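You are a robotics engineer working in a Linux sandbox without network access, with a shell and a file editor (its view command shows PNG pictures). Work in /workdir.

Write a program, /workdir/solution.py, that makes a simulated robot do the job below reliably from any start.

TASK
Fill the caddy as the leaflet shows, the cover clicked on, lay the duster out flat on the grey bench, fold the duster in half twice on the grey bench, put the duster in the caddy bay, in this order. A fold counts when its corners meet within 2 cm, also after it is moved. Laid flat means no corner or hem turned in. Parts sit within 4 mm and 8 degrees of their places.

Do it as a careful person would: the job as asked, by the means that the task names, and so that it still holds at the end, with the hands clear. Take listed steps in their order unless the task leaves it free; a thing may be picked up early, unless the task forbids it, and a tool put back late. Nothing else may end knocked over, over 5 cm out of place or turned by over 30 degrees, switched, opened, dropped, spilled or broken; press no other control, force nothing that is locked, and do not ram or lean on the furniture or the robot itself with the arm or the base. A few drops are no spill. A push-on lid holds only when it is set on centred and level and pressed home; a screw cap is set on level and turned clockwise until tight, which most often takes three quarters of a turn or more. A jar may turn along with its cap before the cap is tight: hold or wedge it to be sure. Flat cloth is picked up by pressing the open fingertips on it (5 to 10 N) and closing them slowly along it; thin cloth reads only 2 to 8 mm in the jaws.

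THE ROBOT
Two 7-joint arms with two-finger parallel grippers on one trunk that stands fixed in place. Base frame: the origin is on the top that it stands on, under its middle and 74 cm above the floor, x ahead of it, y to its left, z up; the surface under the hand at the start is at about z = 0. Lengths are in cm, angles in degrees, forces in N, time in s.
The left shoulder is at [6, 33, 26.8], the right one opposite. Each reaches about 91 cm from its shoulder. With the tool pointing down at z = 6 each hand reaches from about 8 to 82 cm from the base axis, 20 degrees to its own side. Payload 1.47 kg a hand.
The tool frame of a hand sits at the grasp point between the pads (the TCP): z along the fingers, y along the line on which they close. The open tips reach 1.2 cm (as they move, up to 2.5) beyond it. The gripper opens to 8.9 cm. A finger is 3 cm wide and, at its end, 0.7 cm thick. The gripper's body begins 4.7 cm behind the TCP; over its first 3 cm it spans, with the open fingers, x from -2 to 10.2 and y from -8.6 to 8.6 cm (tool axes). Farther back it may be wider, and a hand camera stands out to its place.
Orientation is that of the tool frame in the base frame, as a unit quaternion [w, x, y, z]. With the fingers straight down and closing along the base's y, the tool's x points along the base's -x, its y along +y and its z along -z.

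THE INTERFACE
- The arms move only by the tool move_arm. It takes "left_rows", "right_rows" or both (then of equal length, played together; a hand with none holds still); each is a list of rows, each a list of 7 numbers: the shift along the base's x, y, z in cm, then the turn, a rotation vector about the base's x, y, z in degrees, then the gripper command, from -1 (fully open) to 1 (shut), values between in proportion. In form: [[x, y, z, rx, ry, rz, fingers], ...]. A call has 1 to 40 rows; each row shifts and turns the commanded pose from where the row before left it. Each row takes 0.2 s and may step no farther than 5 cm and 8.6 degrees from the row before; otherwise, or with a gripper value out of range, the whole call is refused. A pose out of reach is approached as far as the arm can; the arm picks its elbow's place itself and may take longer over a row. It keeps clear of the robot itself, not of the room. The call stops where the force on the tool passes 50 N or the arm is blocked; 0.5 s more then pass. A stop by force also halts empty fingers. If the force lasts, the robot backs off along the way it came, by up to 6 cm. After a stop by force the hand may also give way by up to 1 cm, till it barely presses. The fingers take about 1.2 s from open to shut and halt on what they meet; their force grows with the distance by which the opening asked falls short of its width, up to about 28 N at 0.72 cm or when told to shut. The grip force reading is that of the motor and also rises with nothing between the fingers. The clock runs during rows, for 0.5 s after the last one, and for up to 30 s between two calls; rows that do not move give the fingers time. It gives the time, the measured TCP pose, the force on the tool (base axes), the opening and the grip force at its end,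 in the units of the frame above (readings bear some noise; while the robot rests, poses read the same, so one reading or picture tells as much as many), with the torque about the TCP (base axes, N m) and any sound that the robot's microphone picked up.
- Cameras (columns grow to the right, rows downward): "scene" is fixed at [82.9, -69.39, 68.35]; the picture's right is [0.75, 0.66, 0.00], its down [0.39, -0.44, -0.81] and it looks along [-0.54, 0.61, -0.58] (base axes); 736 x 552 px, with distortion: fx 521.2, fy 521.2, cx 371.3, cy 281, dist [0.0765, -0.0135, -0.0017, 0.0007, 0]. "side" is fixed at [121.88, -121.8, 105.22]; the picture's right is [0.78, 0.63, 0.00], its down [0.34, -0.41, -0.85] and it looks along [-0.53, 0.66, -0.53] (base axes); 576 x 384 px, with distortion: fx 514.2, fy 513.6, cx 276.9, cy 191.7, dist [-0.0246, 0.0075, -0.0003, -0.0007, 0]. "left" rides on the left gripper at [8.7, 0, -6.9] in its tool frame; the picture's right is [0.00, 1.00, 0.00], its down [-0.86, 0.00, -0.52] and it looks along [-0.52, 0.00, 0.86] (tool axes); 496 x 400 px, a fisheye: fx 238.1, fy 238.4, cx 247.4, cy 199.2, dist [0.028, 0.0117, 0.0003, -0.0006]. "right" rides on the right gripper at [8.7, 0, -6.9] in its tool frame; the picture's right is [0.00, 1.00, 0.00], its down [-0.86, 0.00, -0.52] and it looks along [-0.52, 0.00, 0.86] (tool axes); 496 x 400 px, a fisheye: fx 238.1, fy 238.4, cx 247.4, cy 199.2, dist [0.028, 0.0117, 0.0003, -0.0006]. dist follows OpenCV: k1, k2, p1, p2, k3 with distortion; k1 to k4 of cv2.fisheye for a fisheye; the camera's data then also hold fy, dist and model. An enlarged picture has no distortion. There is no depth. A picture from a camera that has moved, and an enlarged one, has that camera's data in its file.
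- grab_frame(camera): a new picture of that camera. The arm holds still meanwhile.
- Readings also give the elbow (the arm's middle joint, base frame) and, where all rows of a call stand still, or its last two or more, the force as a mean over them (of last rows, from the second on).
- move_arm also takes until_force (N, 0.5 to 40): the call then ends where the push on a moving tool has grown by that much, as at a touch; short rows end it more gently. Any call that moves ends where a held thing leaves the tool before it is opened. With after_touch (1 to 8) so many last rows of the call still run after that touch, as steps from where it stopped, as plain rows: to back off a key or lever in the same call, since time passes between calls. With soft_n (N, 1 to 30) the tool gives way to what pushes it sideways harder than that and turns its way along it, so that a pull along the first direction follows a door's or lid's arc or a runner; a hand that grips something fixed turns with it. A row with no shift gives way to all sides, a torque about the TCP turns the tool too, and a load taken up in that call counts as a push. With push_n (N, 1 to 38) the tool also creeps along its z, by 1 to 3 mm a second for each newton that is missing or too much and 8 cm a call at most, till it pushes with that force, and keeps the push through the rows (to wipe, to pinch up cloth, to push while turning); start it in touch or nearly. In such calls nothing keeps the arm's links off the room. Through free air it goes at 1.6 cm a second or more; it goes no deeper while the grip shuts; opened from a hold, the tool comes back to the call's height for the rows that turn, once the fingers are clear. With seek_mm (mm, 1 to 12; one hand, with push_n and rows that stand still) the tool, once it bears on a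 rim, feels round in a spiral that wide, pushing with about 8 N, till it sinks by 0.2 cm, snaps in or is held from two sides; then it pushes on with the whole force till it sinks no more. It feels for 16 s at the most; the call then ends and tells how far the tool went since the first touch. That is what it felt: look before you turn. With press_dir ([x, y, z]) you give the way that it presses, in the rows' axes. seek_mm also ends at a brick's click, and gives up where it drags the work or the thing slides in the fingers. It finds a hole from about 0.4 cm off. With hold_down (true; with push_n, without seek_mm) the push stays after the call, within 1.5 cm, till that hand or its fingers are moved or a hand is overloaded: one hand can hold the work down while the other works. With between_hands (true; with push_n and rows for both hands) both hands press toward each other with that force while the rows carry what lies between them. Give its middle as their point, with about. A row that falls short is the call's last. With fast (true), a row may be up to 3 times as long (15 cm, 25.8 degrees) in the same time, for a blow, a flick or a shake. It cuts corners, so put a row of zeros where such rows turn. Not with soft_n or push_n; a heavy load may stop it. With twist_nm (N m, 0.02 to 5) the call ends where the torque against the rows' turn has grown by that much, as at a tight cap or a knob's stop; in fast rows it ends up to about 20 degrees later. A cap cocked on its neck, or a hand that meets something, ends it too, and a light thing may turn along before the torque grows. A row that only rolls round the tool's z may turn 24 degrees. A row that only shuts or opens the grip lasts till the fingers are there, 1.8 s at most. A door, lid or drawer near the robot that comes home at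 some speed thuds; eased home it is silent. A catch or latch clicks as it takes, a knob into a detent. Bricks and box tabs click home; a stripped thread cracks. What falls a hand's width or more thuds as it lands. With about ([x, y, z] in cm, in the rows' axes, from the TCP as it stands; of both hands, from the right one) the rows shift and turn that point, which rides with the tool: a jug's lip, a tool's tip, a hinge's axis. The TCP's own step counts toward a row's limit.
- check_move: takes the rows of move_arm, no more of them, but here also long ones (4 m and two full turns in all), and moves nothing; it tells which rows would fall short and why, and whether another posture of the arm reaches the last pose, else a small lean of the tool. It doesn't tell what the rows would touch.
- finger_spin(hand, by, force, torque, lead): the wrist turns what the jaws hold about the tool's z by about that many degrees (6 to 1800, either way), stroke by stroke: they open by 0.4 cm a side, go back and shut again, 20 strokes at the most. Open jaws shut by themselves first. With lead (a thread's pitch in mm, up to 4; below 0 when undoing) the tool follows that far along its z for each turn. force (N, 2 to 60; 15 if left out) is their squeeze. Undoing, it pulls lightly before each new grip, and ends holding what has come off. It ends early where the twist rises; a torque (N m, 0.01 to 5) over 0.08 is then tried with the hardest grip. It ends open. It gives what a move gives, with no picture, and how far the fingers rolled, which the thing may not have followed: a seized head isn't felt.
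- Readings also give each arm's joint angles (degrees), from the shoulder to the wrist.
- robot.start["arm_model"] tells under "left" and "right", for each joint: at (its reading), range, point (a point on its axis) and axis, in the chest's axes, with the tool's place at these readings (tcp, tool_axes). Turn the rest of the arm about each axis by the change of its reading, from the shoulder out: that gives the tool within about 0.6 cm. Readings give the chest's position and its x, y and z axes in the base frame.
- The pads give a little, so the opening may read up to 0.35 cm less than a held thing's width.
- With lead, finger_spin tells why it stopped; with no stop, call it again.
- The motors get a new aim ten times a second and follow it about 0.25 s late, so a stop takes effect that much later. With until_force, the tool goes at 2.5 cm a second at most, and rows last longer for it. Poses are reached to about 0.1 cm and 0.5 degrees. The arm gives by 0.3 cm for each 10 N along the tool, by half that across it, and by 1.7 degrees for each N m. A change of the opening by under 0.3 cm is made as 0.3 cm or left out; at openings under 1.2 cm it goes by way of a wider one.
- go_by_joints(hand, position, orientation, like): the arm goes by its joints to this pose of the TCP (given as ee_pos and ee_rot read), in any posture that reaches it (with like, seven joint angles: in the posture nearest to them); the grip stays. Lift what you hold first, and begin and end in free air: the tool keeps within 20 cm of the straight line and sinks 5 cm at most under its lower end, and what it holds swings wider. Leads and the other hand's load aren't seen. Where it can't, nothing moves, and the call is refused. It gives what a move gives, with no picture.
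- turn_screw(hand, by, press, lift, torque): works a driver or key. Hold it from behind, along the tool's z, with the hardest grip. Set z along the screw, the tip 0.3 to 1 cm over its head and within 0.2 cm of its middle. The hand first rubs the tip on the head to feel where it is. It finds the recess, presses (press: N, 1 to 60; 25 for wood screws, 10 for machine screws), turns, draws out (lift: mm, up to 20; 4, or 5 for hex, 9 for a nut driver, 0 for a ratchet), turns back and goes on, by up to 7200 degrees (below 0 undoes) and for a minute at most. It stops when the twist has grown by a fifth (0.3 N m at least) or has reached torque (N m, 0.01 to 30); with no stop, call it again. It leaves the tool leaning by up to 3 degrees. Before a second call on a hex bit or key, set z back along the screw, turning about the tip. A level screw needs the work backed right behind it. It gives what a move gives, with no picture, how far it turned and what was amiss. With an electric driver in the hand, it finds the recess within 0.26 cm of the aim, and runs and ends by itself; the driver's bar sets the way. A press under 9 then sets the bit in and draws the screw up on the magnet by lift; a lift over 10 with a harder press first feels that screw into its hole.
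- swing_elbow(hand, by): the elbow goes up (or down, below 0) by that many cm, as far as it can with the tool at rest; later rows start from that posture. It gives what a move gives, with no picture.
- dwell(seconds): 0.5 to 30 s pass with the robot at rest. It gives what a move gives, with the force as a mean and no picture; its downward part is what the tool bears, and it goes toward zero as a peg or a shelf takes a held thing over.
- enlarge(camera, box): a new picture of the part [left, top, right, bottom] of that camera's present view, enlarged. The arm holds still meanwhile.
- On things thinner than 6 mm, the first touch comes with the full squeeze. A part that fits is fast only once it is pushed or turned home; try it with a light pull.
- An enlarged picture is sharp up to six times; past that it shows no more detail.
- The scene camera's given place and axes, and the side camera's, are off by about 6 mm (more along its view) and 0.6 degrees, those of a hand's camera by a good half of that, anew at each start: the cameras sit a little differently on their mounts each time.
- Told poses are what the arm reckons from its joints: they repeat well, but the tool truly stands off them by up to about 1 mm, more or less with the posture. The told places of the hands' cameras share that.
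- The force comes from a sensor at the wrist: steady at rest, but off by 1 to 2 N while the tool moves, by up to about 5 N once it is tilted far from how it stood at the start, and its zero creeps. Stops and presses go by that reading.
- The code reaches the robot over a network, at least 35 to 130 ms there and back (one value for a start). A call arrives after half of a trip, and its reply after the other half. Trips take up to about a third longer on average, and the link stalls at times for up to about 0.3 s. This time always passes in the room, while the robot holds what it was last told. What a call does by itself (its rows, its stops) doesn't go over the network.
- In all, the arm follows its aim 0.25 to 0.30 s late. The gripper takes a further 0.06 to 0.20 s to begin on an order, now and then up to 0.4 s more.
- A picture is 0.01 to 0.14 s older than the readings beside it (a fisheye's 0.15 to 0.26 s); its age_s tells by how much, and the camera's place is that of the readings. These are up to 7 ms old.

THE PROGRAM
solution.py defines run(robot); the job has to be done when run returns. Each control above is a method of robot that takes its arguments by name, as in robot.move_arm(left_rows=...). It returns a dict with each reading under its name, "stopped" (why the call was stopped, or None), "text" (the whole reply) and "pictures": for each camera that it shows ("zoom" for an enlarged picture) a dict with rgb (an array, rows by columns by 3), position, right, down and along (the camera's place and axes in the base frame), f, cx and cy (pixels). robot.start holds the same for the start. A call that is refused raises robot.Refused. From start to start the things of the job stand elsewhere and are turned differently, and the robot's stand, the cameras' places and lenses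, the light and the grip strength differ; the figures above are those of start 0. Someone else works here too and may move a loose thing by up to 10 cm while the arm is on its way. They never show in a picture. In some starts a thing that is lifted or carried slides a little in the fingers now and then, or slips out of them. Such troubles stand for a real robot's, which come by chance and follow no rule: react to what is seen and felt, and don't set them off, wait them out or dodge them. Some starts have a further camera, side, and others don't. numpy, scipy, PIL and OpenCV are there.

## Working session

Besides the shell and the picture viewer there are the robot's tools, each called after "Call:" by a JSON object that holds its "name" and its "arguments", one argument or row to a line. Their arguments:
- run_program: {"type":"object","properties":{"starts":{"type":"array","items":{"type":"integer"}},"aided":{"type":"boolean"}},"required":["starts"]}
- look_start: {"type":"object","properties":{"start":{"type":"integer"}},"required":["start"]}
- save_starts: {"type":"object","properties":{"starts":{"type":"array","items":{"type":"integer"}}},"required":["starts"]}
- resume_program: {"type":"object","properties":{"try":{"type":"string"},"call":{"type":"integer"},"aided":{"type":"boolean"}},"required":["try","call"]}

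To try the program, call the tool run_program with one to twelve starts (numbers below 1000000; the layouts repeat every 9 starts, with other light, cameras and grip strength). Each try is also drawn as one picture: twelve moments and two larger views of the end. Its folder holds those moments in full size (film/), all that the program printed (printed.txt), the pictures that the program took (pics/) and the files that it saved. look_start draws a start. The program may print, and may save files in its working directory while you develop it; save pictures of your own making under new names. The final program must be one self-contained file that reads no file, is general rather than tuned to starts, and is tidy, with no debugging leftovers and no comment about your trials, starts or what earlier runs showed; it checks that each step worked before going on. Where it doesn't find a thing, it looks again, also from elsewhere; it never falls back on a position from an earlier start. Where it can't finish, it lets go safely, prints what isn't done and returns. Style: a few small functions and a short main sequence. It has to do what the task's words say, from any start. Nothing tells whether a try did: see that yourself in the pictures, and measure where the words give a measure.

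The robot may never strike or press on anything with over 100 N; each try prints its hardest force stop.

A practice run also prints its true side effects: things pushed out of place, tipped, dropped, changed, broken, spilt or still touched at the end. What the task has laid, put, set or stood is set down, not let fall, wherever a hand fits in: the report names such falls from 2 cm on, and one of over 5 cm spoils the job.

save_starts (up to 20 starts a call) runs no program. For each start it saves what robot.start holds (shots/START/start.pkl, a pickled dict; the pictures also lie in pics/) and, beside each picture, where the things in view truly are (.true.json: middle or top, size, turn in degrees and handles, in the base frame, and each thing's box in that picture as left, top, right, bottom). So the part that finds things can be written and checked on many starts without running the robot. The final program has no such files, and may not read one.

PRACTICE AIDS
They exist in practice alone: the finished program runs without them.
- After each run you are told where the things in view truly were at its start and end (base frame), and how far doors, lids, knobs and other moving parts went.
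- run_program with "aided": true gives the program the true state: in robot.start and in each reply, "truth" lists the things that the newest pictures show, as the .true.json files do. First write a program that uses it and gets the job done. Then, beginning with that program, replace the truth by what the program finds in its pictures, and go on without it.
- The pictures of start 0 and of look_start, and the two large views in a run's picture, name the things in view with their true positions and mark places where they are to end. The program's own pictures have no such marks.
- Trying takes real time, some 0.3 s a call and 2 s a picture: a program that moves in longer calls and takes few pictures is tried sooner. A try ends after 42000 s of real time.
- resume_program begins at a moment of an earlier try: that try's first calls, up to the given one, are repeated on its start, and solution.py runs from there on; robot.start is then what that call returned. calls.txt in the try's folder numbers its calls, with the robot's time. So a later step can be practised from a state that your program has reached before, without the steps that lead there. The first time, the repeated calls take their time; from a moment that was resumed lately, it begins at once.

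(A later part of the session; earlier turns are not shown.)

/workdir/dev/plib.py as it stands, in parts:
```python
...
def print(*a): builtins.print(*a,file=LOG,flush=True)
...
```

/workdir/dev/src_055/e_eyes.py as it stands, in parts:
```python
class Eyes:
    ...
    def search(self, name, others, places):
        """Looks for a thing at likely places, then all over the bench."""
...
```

View /tmp/m.png

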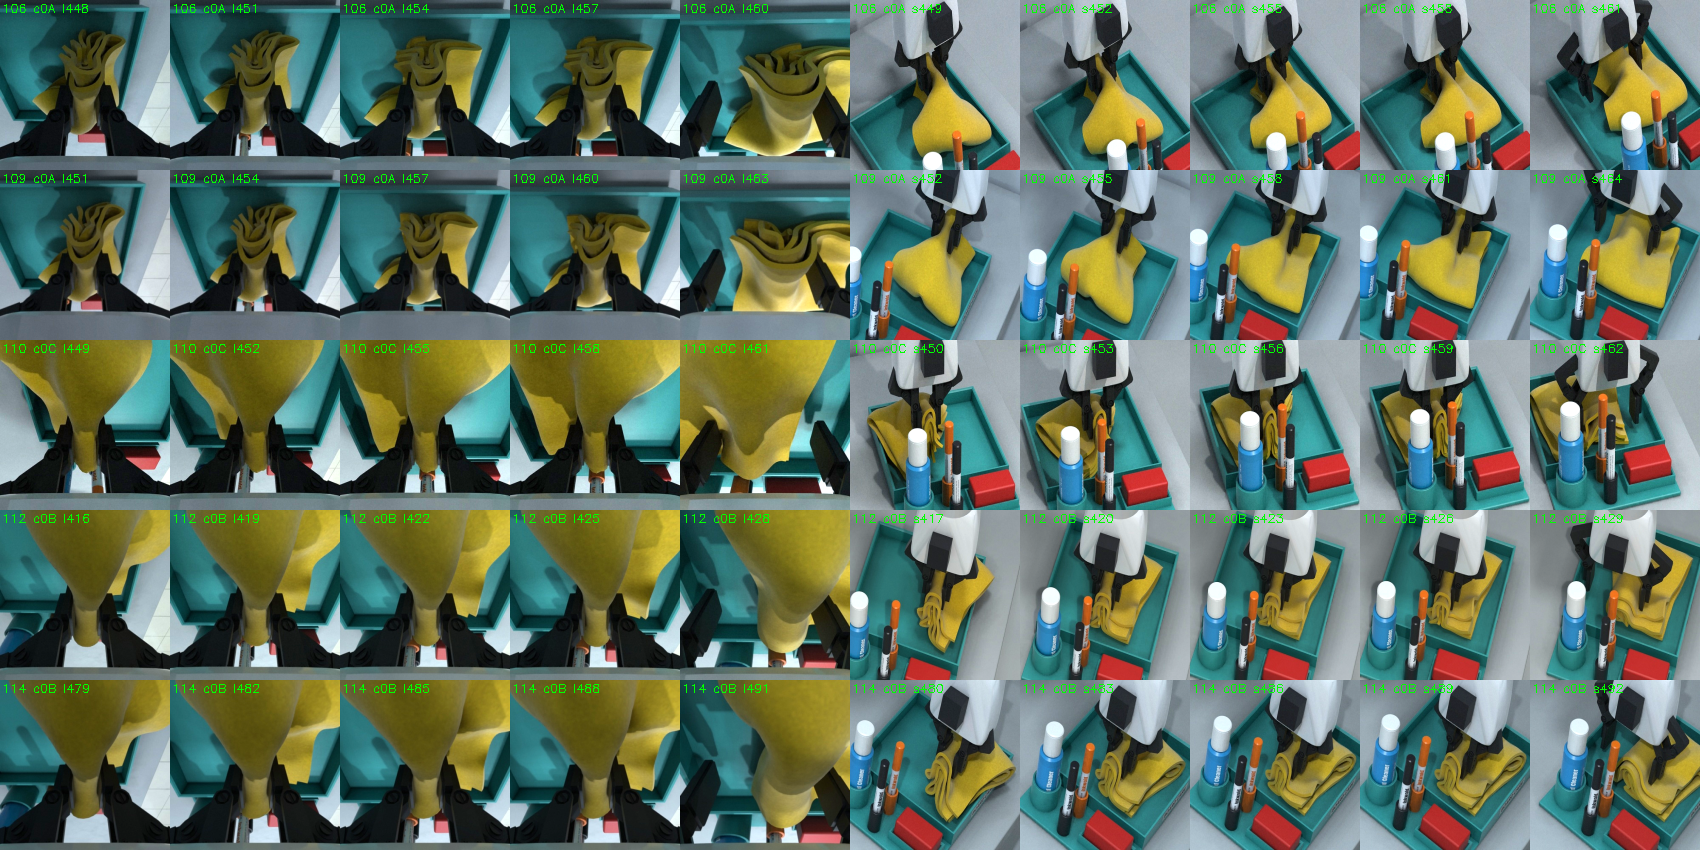

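```bash
cd /workdir; cat > dev/ev7.py <<'E'
# held corner relative to the mouth through a set-down (from SNAP lines)
import sys,glob,re,numpy as np
rows=[]
for d in sorted(glob.glob('runs/'+sys.argv[1])):
    G=[];last=None
    for l in open(d+'/log.txt'):
        m=re.search(r'SNAP ([sf]\S+) \[(.*?)\] \[(.*?)\] (\[\[.*\]\])',l)
        if m:
            if last!=m[1]: G.append((m[1],[]))
            last=m[1]; G[-1][1].append((np.array([m[2].split(),m[3].split()],float),np.array(eval(m[4]))))
        elif 'SEE' in l:
            if last: G[-1][1].append((None,np.array(eval(re.search(r'\[\[.*\]\]',l).group()))))
            last=None
    for tag,S in G:
        if len(S)<6: continue
        u=S[3][0].mean(0)-S[2][0].mean(0); u[2]=0; u/=np.linalg.norm(u)
        for k,h in enumerate('LR'):
            i=np.linalg.norm(S[0][1]-S[0][0][k],axis=1).argmin(); m=S[2][0][k]
            a=S[0][1][i]-S[0][0][k]; j=min(set(range(4))-{i},key=lambda j:np.linalg.norm(S[-1][1][j]-S[-1][1][i]))
            rows.append((tag[0],np.hypot(a@u,a[2])>1,'%s %s %s c%d air %4.1f %4.1f | touch z%.1f %4.1f | open %4.1f | lift %4.1f | end %4.1f'%(d[-3:],tag,h,i,a@u,a[2],m[2],*[(S[n][1][i]-m)@u for n in (2,3,4,-1)])+(' || bottom %4.1f %4.1f %4.1f'%tuple((S[n][1][j]-m)@u for n in (2,4,-1)) if tag[0]=='f' else '')))
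for r in sorted(rows): print(r[2])
E
python3 dev/ev7.py '056*'
```

```text
105 fV2 R c2 air  0.1  0.1 | touch z1.2  0.1 | open  4.3 | lift  4.4 | end  6.1 || bottom  0.8  4.6  5.2
107 fV0 L c1 air  0.1  0.2 | touch z1.1  0.2 | open  1.1 | lift  2.4 | end  6.5 || bottom  4.6  4.2  7.9
108 fV2 R c0 air  0.1 -0.2 | touch z1.1  0.1 | open  0.7 | lift  0.8 | end  2.5 || bottom  4.2  4.4  6.0
110 fV2 L c0 air  0.1  0.7 | touch z0.9  0.2 | open  3.9 | lift  4.7 | end  5.5 || bottom  4.0  4.0  4.5
116 fV2 L c1 air -0.1 -0.2 | touch z0.9  0.0 | open  0.3 | lift  2.4 | end  3.6 || bottom  4.0  4.1  4.5
116 fV2 R c2 air  0.2  0.0 | touch z1.0  0.2 | open  2.1 | lift  2.4 | end  4.7 || bottom  1.3  1.9  4.1
105 fV2 L c1 air  0.7 -1.1 | touch z1.3  1.2 | open  2.2 | lift  2.4 | end  4.4 || bottom  3.5  3.5  5.5
106 fV2 L c0 air  0.8 -1.1 | touch z1.0  1.3 | open  4.2 | lift  4.2 | end  4.9 || bottom  4.7  5.0  5.1
106 fV2 R c1 air  0.5 -1.5 | touch z0.9  1.3 | open  2.5 | lift  2.5 | end  5.3 || bottom  5.6  5.8  6.9
107 fV0 R c2 air  0.9 -1.2 | touch z1.0  1.2 | open  4.0 | lift  4.0 | end  4.4 || bottom  5.2  5.4  5.4
108 fV2 L c3 air  0.8 -1.5 | touch z1.4  1.5 | open  2.1 | lift  2.1 | end  2.8 || bottom  5.5  6.1  6.8
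109 fV0 L c0 air  1.0 -1.0 | touch z1.0  1.2 | open  3.9 | lift  4.0 | end  5.4 || bottom  4.5  4.6  5.4
109 fV0 R c1 air  0.7 -1.6 | touch z0.9  1.4 | open  1.9 | lift  2.0 | end  3.3 || bottom  5.2  5.2  5.8
110 fV2 R c1 air  0.8 -1.5 | touch z0.8  1.4 | open  2.1 | lift  4.0 | end  5.0 || bottom  4.9  5.4  5.6
111 fV2 L c2 air  0.8 -1.9 | touch z1.3  1.6 | open  4.0 | lift  4.9 | end  5.7 || bottom  4.6  5.0  5.7
111 fV2 R c3 air  0.8 -1.4 | touch z1.2  1.3 | open  2.3 | lift  4.5 | end  5.0 || bottom  5.1  5.4  5.6
112 fV0 L c0 air  1.0 -1.0 | touch z1.1  1.3 | open  2.2 | lift  3.2 | end  6.1 || bottom  5.0  5.2  6.5
112 fV0 R c1 air  0.9 -1.0 | touch z1.1  1.4 | open  4.2 | lift  4.2 | end  4.8 || bottom  4.9  5.1  5.5
113 fV2 L c0 air  1.2 -1.2 | touch z1.9  1.2 | open  2.2 | lift  2.4 | end  4.4 || bottom  4.9  5.6  6.9
113 fV2 R c1 air  0.3 -1.7 | touch z1.3  1.2 | open  1.8 | lift  1.8 | end  4.5 || bottom  4.9  5.0  5.1
114 fV2 L c0 air  0.9 -1.4 | touch z1.6  1.3 | open  3.9 | lift  4.0 | end  4.9 || bottom  4.6  4.9  5.0
114 fV2 R c1 air  1.0 -1.3 | touch z1.4  1.4 | open  3.7 | lift  3.8 | end  4.8 || bottom  5.4  5.7  5.9
115 fV0 L c3 air  0.7 -1.2 | touch z1.1  1.3 | open  4.3 | lift  4.4 | end  5.2 || bottom  5.0  5.2  5.8
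115 fV0 R c0 air  1.0 -1.3 | touch z1.1  1.2 | open  3.7 | lift  3.8 | end  4.6 || bottom  4.6  4.8  5.1
113 sV0 L c0 air  nan -1.0 | touch z1.5  nan | open  nan | lift  nan | end  nan
113 sV0 R c1 air  nan -2.4 | touch z1.5  nan | open  nan | lift  nan | end  nan
116 sV0 L c0 air  nan -0.4 | touch z1.5  nan | open  nan | lift  nan | end  nan
116 sV0 R c3 air  nan -1.5 | touch z1.6  nan | open  nan | lift  nan | end  nan
105 sV0 L c0 air -1.1 -1.0 | touch z1.6 -1.2 | open -1.5 | lift -4.4 | end -4.5
105 sV0 R c3 air -0.8 -1.2 | touch z1.5 -1.1 | open -1.3 | lift -4.4 | end -5.8
106 sV0 L c0 air  1.7 -1.1 | touch z1.5  1.7 | open  1.8 | lift  4.1 | end  4.7
106 sV0 R c1 air  1.1 -1.8 | touch z1.6  1.3 | open  1.6 | lift  2.6 | end  6.9
107 sV0 L c0 air -1.4 -0.8 | touch z1.6 -1.3 | open -1.4 | lift -4.4 | end -4.9
107 sV0 R c3 air -1.0 -1.6 | touch z1.5 -1.3 | open -1.3 | lift -4.2 | end -4.8
108 sV0 L c3 air  0.5 -1.8 | touch z1.6 -0.4 | open -0.8 | lift -0.6 | end  1.4
108 sV0 R c0 air  0.9 -1.4 | touch z1.5  1.1 | open  1.4 | lift  4.3 | end  5.9
109 sV0 L c0 air -1.0 -1.1 | touch z1.5 -1.1 | open -1.1 | lift -4.3 | end -4.6
109 sV0 R c1 air -0.1 -1.4 | touch z1.6 -0.1 | open -0.4 | lift -1.5 | end -2.1
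110 sV0 L c3 air -2.0 -1.0 | touch z1.5 -2.1 | open -2.1 | lift -3.8 | end -4.0
110 sV0 R c0 air  0.6 -1.2 | touch z1.5  0.6 | open  0.6 | lift -0.9 | end -0.9
112 sV0 L c0 air  1.1 -1.2 | touch z1.6  1.0 | open  1.4 | lift  4.2 | end  4.7
112 sV0 R c1 air  1.1 -1.3 | touch z1.6  1.2 | open  1.5 | lift  4.3 | end  4.9
114 sV0 L c0 air  1.8 -1.5 | touch z1.5  2.1 | open  2.1 | lift  4.2 | end  4.5
114 sV0 R c1 air -0.7 -1.8 | touch z1.5 -0.8 | open -1.2 | lift -0.2 | end  2.0
115 sV0 L c3 air -0.4 -2.2 | touch z1.5 -0.1 | open  0.2 | lift  0.4 | end -0.2
115 sV0 R c0 air  1.5 -1.7 | touch z1.5  1.6 | open  1.7 | lift  1.7 | end -0.2/workdir/dev/ev7.py:16: RuntimeWarning: invalid value encountered in divide
  u=S[3][0].mean(0)-S[2][0].mean(0); u[2]=0; u/=np.linalg.norm(u)
```

```bash
cd /workdir && wc src/*.py
```

```text
   69   276  2027 src/a_base.py
  278  1919 15644 src/b_arm.py
  170  1192  9232 src/c_sight.py
   57   424  3079 src/d_things.py
   98   613  5064 src/e_eyes.py
  201  1382  9775 src/f_parts.py
  130   833  6575 src/g_duster.py
  309  2295 15971 src/h_fold.py
   30   106   946 src/z_main.py
 1342  9040 68313 total
```

```bash
cd /workdir && cat src/a_base.py src/b_arm.py
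```

```text
"""Fill the cleaning caddy, then spread, fold and stow the duster.

Lengths are in cm, angles in degrees and forces in N, all in the robot's base frame.
"""
from collections import namedtuple
from itertools import combinations, compress, islice, permutations, product

import cv2
import numpy as np
from scipy.ndimage import gaussian_filter, map_coordinates, minimum_filter1d
from scipy.spatial import ConvexHull
from scipy.spatial.transform import Rotation

HANDS = ('left', 'right')
UP = np.array([0., 0., 1.])
OPEN = 8.9
HOVER = 20.
AMPLE = 2.5
PARK = {'left': ((50, 48, 45), 90), 'right': ((16, -68, 48), 180)}
# Posts are upright cylinders that the arms keep clear of: x, y, radius, top.
MAST = [(0, 0, 6, 10), (5, 0, 4, 10), (-1, 0, 3.5, 30), (-5, 0, 5, 85)]


class Setback(Exception):
    """A step didn't work; the robot looks again and retries."""


# ---------------------------------------------------------------- geometry

def unit(v):
    return np.asarray(v, float) / np.linalg.norm(v, axis=-1, keepdims=True)


def heading(angle):
    return np.array([np.cos(np.radians(angle)), np.sin(np.radians(angle)), 0.])


def bearing(v):
    return np.degrees(np.arctan2(v[1], v[0]))


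def at_height(p, z):
    return np.array([p[0], p[1], z], float)


def turn(axis, angle):
    return cv2.Rodrigues(np.radians(angle) * np.asarray(axis, float))[0]


def lean(toward, angle):
    """The turn that tips an upright thing toward a heading."""
    return turn(heading(toward + 90), angle)


def down(yaw, tilt=0.):
    """Tool axes with the fingers down, the camera behind the heading and the wrist tipped along it."""
    return lean(yaw, tilt) @ turn(UP, yaw) @ np.diag([-1., 1., -1.])


def tip_length(width):
    """How far the fingertips reach beyond the TCP at an opening."""
    return np.sqrt(5.5 ** 2 - (width / 2 - .9) ** 2) - 3


def by_tips(tips, axes, width):
    """The waypoint (TCP, tool axes, opening) that puts the fingertips at a place."""
    return tips - tip_length(width) * axes[:, 2], axes, width


# ---------------------------------------------------------------- arms

class Arm:
    """Kinematics and rough shape of one arm, for many postures at once."""

    def __init__(self, model, chest):
        self.at = np.array(model['at'])
        self.range = np.array(model['range'])
        self.points = np.array(model['point']) + chest
        self.axes = np.array([unit(axis) for axis in model['axis']])
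        self.tcp = np.array(model['tcp']) + chest
        self.tool = Rotation.from_matrix(np.array(model['tool_axes']).T).as_matrix()
        self.shoulder = self.points[0]

    def forward(self, q):
        """The TCP, the tool's axes, and each joint's point and axis."""
        spin, shift = np.tile(np.eye(3), (len(q), 1, 1)), np.zeros((len(q), 3))
        points, axes = [], []
        for point, axis, angle in zip(self.points, self.axes, np.radians(q - self.at).T):
            points.append(spin @ point + shift)
            axes.append(spin @ axis)
            cross = np.cross(np.eye(3), axis)
            spin = spin @ (np.eye(3) + np.multiply.outer(np.sin(angle), cross)
                           + np.multiply.outer(1 - np.cos(angle), cross @ cross))
            shift = points[-1] - spin @ point
        return spin @ self.tcp + shift, spin @ self.tool, np.stack(points, 1), np.stack(axes, 1)

    def reach(self, q, p, axes, rounds=3, free=np.ones(7)):
        """The postures that least joint motion leads to, and by how much they miss."""
        for _ in range(rounds):
            tcp, tool, points, pivots = self.forward(q)
            gain = np.concatenate([np.cross(pivots, tcp[:, None] - points) / 30, pivots], 2) * free[:, None]
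            miss = np.c_[(p - tcp) / 30, np.cross(tool, axes, axis=1).sum(2) / 2]
            step = (gain @ np.linalg.solve(gain.swapaxes(1, 2) @ gain + 1e-3 * np.eye(6), miss[..., None]))[..., 0]
            q = q + np.degrees(step / np.maximum(1, 2 * np.abs(step).max(1, keepdims=True)))
        return q, 30 * np.linalg.norm(miss, axis=1)

    def upright(self, p, axes):
        """The postures with the elbow straight up that reach these poses."""
        q = np.tile([0., 0, 0, 125, 0, 55, 0], (len(p), 1))
        q[:, 0] = bearing((p - 20 * axes[:, :, 2] - self.shoulder).T) * self.axes[0, 2]
        roll = self.forward(q)[1].swapaxes(1, 2) @ axes
        q[:, 6] = bearing([roll[:, 0, 0] + roll[:, 1, 1], roll[:, 1, 0] - roll[:, 0, 1]])
        q[:, 6] *= np.sign(self.axes[6] @ self.tool[:, 2])
        q = self.reach(q, p, axes, 12, np.array([1, 1, 0, 1, 1, 1, 1]))[0]
        q[:, 6] = (q[:, 6] + 180) % 360 - 180
        return q

    def balls(self, q, width):
        """Balls (x, y, z, radius) that cover the fingers (the first four), the hand and the arm."""
        tcp, tool, points, axes = self.forward(q)
        knuckle, back = np.interp(width, [0, 4, OPEN], [4.4, 6.1, 7.7]), np.interp(width, [0, 4, OPEN], [4.4, 5.1, 7])
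        half = [(0, width / 2 + .2, tip_length(width) - 1.4, 1.4), (0, width / 2 + .8, -2.4, 1.5),
                (0, knuckle, -back, 1), (.4, 2.6, -7.4, 2.9), (0, 1.6, -12.5, 3.9)]
        hand = np.array([(x, side * y, z, r) for x, y, z, r in half for side in (1, -1)]
                        + [(-3.7, 0, -10, 2.6), (9.2, 0, -8.3, 1.9), (5.5, 0, -10.7, 1.2), (0, 0, -18, 4.3),
                           (0, 0, -24.7, 5)])
        wrist, elbow = points[:, 5], points[:, 3]
        back = axes[:, 4] * np.sign(((elbow - wrist) * axes[:, 4]).sum(1, keepdims=True))
        links = [wrist + k * back for k in (0, 10, 20, 30)] + [elbow, (points[:, 2] + self.shoulder) / 2]
        links += [points[:, 0] + k * axes[:, 1] for k in (-8, 8)] + [points[:, 0] - k * UP for k in (0, 10, 20)]
        centres = np.concatenate([tcp[:, None] + hand[:, :3] @ tool.swapaxes(1, 2), np.stack(links, 1)], 1)
        return centres, np.r_[hand[:, 3], 6.5, 6, 6, 7, 7.5, 8, 7, 7, 9, 8.8, 9]

    def ease(self, q):
        """How far (in cm, roughly) a posture is from a joint's end, a stretched arm or an elbow far behind."""
        elbow = self.forward(q)[2][:, 3]
        slack = np.minimum(q - self.range[:, 0], self.range[:, 1] - q).min(1)
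        behind = np.max([(elbow - self.shoulder) @ heading(np.copysign(way, self.shoulder[1])) for way in (130, 155, 180)], 0)
        return np.min([(slack - 5) / 4, (q[:, 3] - 38) / 8, (np.abs(q[:, 5]) - 8) / 4, (13.5 - behind) / 2,
                       (elbow[:, 2] - 30) / 2], 0)


def between(start, end, share):
    """Waypoints part of the way from start to end."""
    swing = Rotation.from_matrix(end[1] @ start[1].swapaxes(-1, -2)).as_rotvec()
    return (start[0] + share * (end[0] - start[0]), Rotation.from_rotvec(share * swing).as_matrix() @ start[1],
            start[2] + share * (end[2] - start[2]))


def steps_needed(start, end, length, angle):
    swing = Rotation.from_matrix(end[1] @ start[1].swapaxes(-1, -2)).magnitude()
    shift = np.linalg.norm(end[0] - start[0], axis=-1)
    return int(np.ceil(max(np.max(shift) / length, np.degrees(np.max(swing)) / angle, 1)))


def gap(one, other):
    """The least distance between two sets of balls."""
    (a, ra), (b, rb) = one, other
    square = (a ** 2).sum(-1)[..., None] + (b ** 2).sum(-1)[..., None, :] - 2 * a @ b.swapaxes(-1, -2)
    return (np.sqrt(np.maximum(square, 0)) - ra[:, None] - rb).min((-1, -2))


def post_gap(balls, posts):
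    centres, radii = balls
    posts = np.array(posts, float)
    aside = np.linalg.norm(centres[:, :, None, :2] - posts[:, :2], axis=3) - posts[:, 2]
    above = centres[:, :, None, 2] - posts[:, 3]
    return (np.hypot(np.maximum(aside, 0), np.maximum(above, 0)) - radii[:, None]).min((1, 2))


class Rig:
    """Plans and makes the arms' moves. A stroke gives each hand that takes part a list of waypoints."""

    def __init__(self, robot):
        self.robot, self.now = robot, robot.start
        chest = np.array(robot.start['chest position'])
        self.arms = {h: Arm(robot.start['arm_model'][h], chest) for h in HANDS}
        self.asked = {h: self.width(h) for h in HANDS}
        self.rest = {h: (np.array(p, float), down(yaw), OPEN) for h, (p, yaw) in PARK.items()}
        self.posts, self.sounds = {}, ''
        self.chance, self.whim = np.random.default_rng(0), 0

    def width(self, hand):
        return self.now[hand + '_grip_width']

    def pose(self, hand):
        axes = Rotation.from_quat(np.roll(self.now[hand + '_ee_rot'], -1)).as_matrix()
        return np.array(self.now[hand + '_ee_pos']), axes, self.asked[hand]

    def posture(self, hand, waypoint):
        return self.arms[hand].upright(waypoint[0][None], waypoint[1][None])

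    def sweep(self, paths, ignore=()):
        """Steps through many paths for each hand, all with the same openings.

        Yields the balls of both arms, and the room that each moving one has on its own.
        """
        paths = {h: [(np.array([path[k][0] for path in many]), np.array([path[k][1] for path in many]), way[2])
                     for k, way in enumerate(many[0])] for h, many in paths.items()}
        posts = sum((group for name, group in self.posts.items() if name not in ignore), MAST)
        q = {h: self.arms[h].upright(*path[0][:2]) for h, path in paths.items()}
        balls, room = {h: self.arms[h].balls(self.posture(h, self.rest[h]), OPEN) for h in HANDS}, {}
        for k in range(len(next(iter(paths.values())))):
            legs = {h: (path[max(k - 1, 0)], path[k]) for h, path in paths.items()}
            count = max(steps_needed(*leg, 5, 20) for leg in legs.values())
            for share in np.arange(1, count + 1) / count:
                for h, leg in legs.items():
                    p, axes, width = between(*leg, share)
                    q[h], miss = self.arms[h].reach(q[h], p, axes)
                    balls[h] = centres, radii = self.arms[h].balls(q[h], width)
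                    own = gap((centres[:, :15], radii[:15]), (centres[:, -6:], radii[-6:]))
                    room[h] = np.min([self.arms[h].ease(q[h]), np.where(miss > .3, -miss, np.inf), own,
                                      post_gap(balls[h], posts) - .3, 2 * ((centres[..., 2] - radii)[:, 4:-3].min(1) - 1)], 0)
                yield balls['left'], balls['right'], room

    def margins(self, strokes, ignore=()):
        """The least room that each stroke leaves."""
        steps = self.sweep({h: [stroke[h] for stroke in strokes] for h in strokes[0]}, ignore)
        return np.min([np.min([gap(left, right), *room.values()], 0) for left, right, room in steps], 0)

    def choose(self, options, ignore=()):
        """Of (cost, stroke, ...) options, the one that best weighs its cost against the room it leaves, if any is safe.

        The whim blurs the costs, so that a retry goes about it in another way.
        """
        best, top, groups = None, -np.inf, {}
        options = sorted(((cost + self.whim * self.chance.random(), *rest) for cost, *rest in options), key=lambda o: o[0])
        for k, option in enumerate(options):
            kind = str([(h, [way[2] for way in path]) for h, path in option[1].items()])
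            groups.setdefault((k // 200, kind), []).append(option)
        for group in groups.values():
            if AMPLE - group[0][0] > top:
                room = self.margins([option[1] for option in group], ignore)
                worth = np.where(room > 0, np.minimum(room, AMPLE) - [option[0] for option in group], -np.inf)
                if worth.max() > top:
                    best, top = group[worth.argmax()], worth.max()
        return best

    def pairs(self, paths):
        """The best (cost, stroke) options for both hands that can be made of each hand's (cost, path) options."""
        fit = {}
        for hand, options in paths.items():
            room = self.margins([{hand: path} for _, path in options]) if options else np.zeros(0)
            fit[hand] = sorted(compress(options, room > 0), key=lambda option: option[0])[:50]
            if not fit[hand]:
                return []
        steps = self.sweep({hand: [path for _, path in options] for hand, options in fit.items()})
        least = np.min([np.minimum(gap((left[0][:, None], left[1]), right), np.minimum.outer(room['left'], room['right']))
                        for left, right, room in steps], 0).ravel()
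        options = [(left[0] + right[0], {'left': left[1], 'right': right[1]}) for left, right in product(*map(fit.get, HANDS))]
        order = np.argsort([cost for cost, _ in options] - np.minimum(least, AMPLE))
        return [options[k] for k in order if least[k] > 0][:40]

    def follow(self, stroke, pace=3., **how):
        """Moves through the waypoints in straight lines, pace cm to a row. Tells why it stopped, if it did."""
        last, rows = {h: self.pose(h) for h in stroke}, {h: [] for h in stroke}
        for ways in zip(*stroke.values()):
            count = max(steps_needed(last[h], way, pace, min(8, 4 * pace)) for h, way in zip(stroke, ways))
            for h, (p, axes, width) in zip(stroke, ways):
                swing = Rotation.from_matrix(axes @ last[h][1].T).as_rotvec(degrees=True)
                rows[h] += [[*(p - last[h][0]) / count, *swing / count, w]
                            for w in np.linspace(last[h][2], width, count + 1)[1:]]
                last[h] = p, axes, width
        return self.play(rows, **how)

    def play(self, rows, **how):
        """Plays rows of shift, turn and opening."""
        for first in range(0, len(next(iter(rows.values()))), 40):
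            part = {h: np.array(rows[h][first:first + 40], float) for h in rows}
            self.asked.update({h: part[h][-1, 6] for h in part})
            self.now = self.robot.move_arm(**{h + '_rows': np.c_[r[:, :6], np.clip(1 - 2 * r[:, 6] / OPEN, -1, 1)].tolist()
                                              for h, r in part.items()}, **how)
            self.sounds += self.now.get('heard', '')
            if self.now['stopped'] or 'out of reach' in self.now['text']:
                return self.now['stopped'] or 'out of reach'
        return None

    def move(self, stroke, pace=3., least=-1, **how):
        """Follows a stroke to its end, or to a touch if asked. What the fingers hold is lost at an opening under least."""
        for ways in zip(*stroke.values()):
            for _ in range(3):
                stopped = self.follow({hand: [way] for hand, way in zip(stroke, ways)}, pace, **how)
                if min(map(self.width, stroke)) < least:
                    raise Setback('it slipped out of the fingers')
                if 'left the tool' not in str(stopped):
                    break
            if stopped and not how:
                raise Setback(stopped)

    def grip(self, hands, width):
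        return self.play({h: [[0, 0, 0, 0, 0, 0, width]] for h in hands})

    def rise(self):
        """Lifts each hand that is still low."""
        poses = {h: self.pose(h) for h in HANDS}
        low = {h: [(at_height(p, HOVER), axes, width)] for h, (p, axes, width) in poses.items() if p[2] < HOVER - 3}
        if low:
            self.follow(low)

    def let_go(self):
        """Sets down whatever the hands hold, and lifts them."""
        held = {h: self.pose(h) for h in HANDS if self.asked[h] == 0 and self.width(h) > .25}
        if held:
            self.follow({h: [(at_height(p, 3), axes, 0)] for h, (p, axes, _) in held.items()}, .5, until_force=4)
            self.grip(held, min(OPEN, max(map(self.width, held)) + 2.5))
        self.rise()

    def jump(self, hand, waypoint):
        """Takes an empty hand by its joints to a waypoint, ending with the elbow up."""
        start, end = np.array(self.now[hand + '_joint angles']), self.posture(hand, waypoint)[0]
        if np.abs(end - start).max() < 8 and np.linalg.norm(self.pose(hand)[0] - waypoint[0]) < .3:
            return
        postures = np.linspace(start, end, 2 + int(abs(end[0] - start[0]) / 65))[1:]
        places, tools = self.arms[hand].forward(postures)[:2]
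        places[-1], tools[-1] = waypoint[:2]
        for p, axes, like in zip(places, tools, postures):
            quaternion = np.roll(Rotation.from_matrix(axes).as_quat(), 1)
            self.now = self.robot.go_by_joints(hand=hand, position=p.tolist(), orientation=quaternion.tolist(),
                                               like=like.tolist())
            if self.now['stopped']:
                raise Setback(self.now['stopped'])

    def begin(self, stroke):
        """Brings the hands to a stroke's first waypoints and parks the one that has no part in it."""
        self.rise()
        if len(stroke) == 2:
            self.jump('left', self.rest['left'])
        for hand in sorted(HANDS[::-1], key=lambda h: h in stroke):
            self.jump(hand, stroke[hand][0] if hand in stroke else self.rest[hand])
        for hand, path in stroke.items():
            if abs(self.asked[hand] - path[0][2]) > .2:
                self.grip([hand], path[0][2])

    def take_up(self, options, ignore=()):
        """Chooses a stroke and begins it, passing over those whose start the robot refuses."""
        options = list(options)
        for _ in range(5):
            option = self.choose(options, ignore)
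            if option is None:
                raise Setback('no safe way for the arms')
            try:
                self.begin(option[1])
                return option
            except self.robot.Refused:
                hand, path = next(iter(option[1].items()))
                options = [o for o in options if hand not in o[1] or np.abs(o[1][hand][0][1] - path[0][1]).max() > .3]
        raise Setback('the robot finds no way to the start')
```

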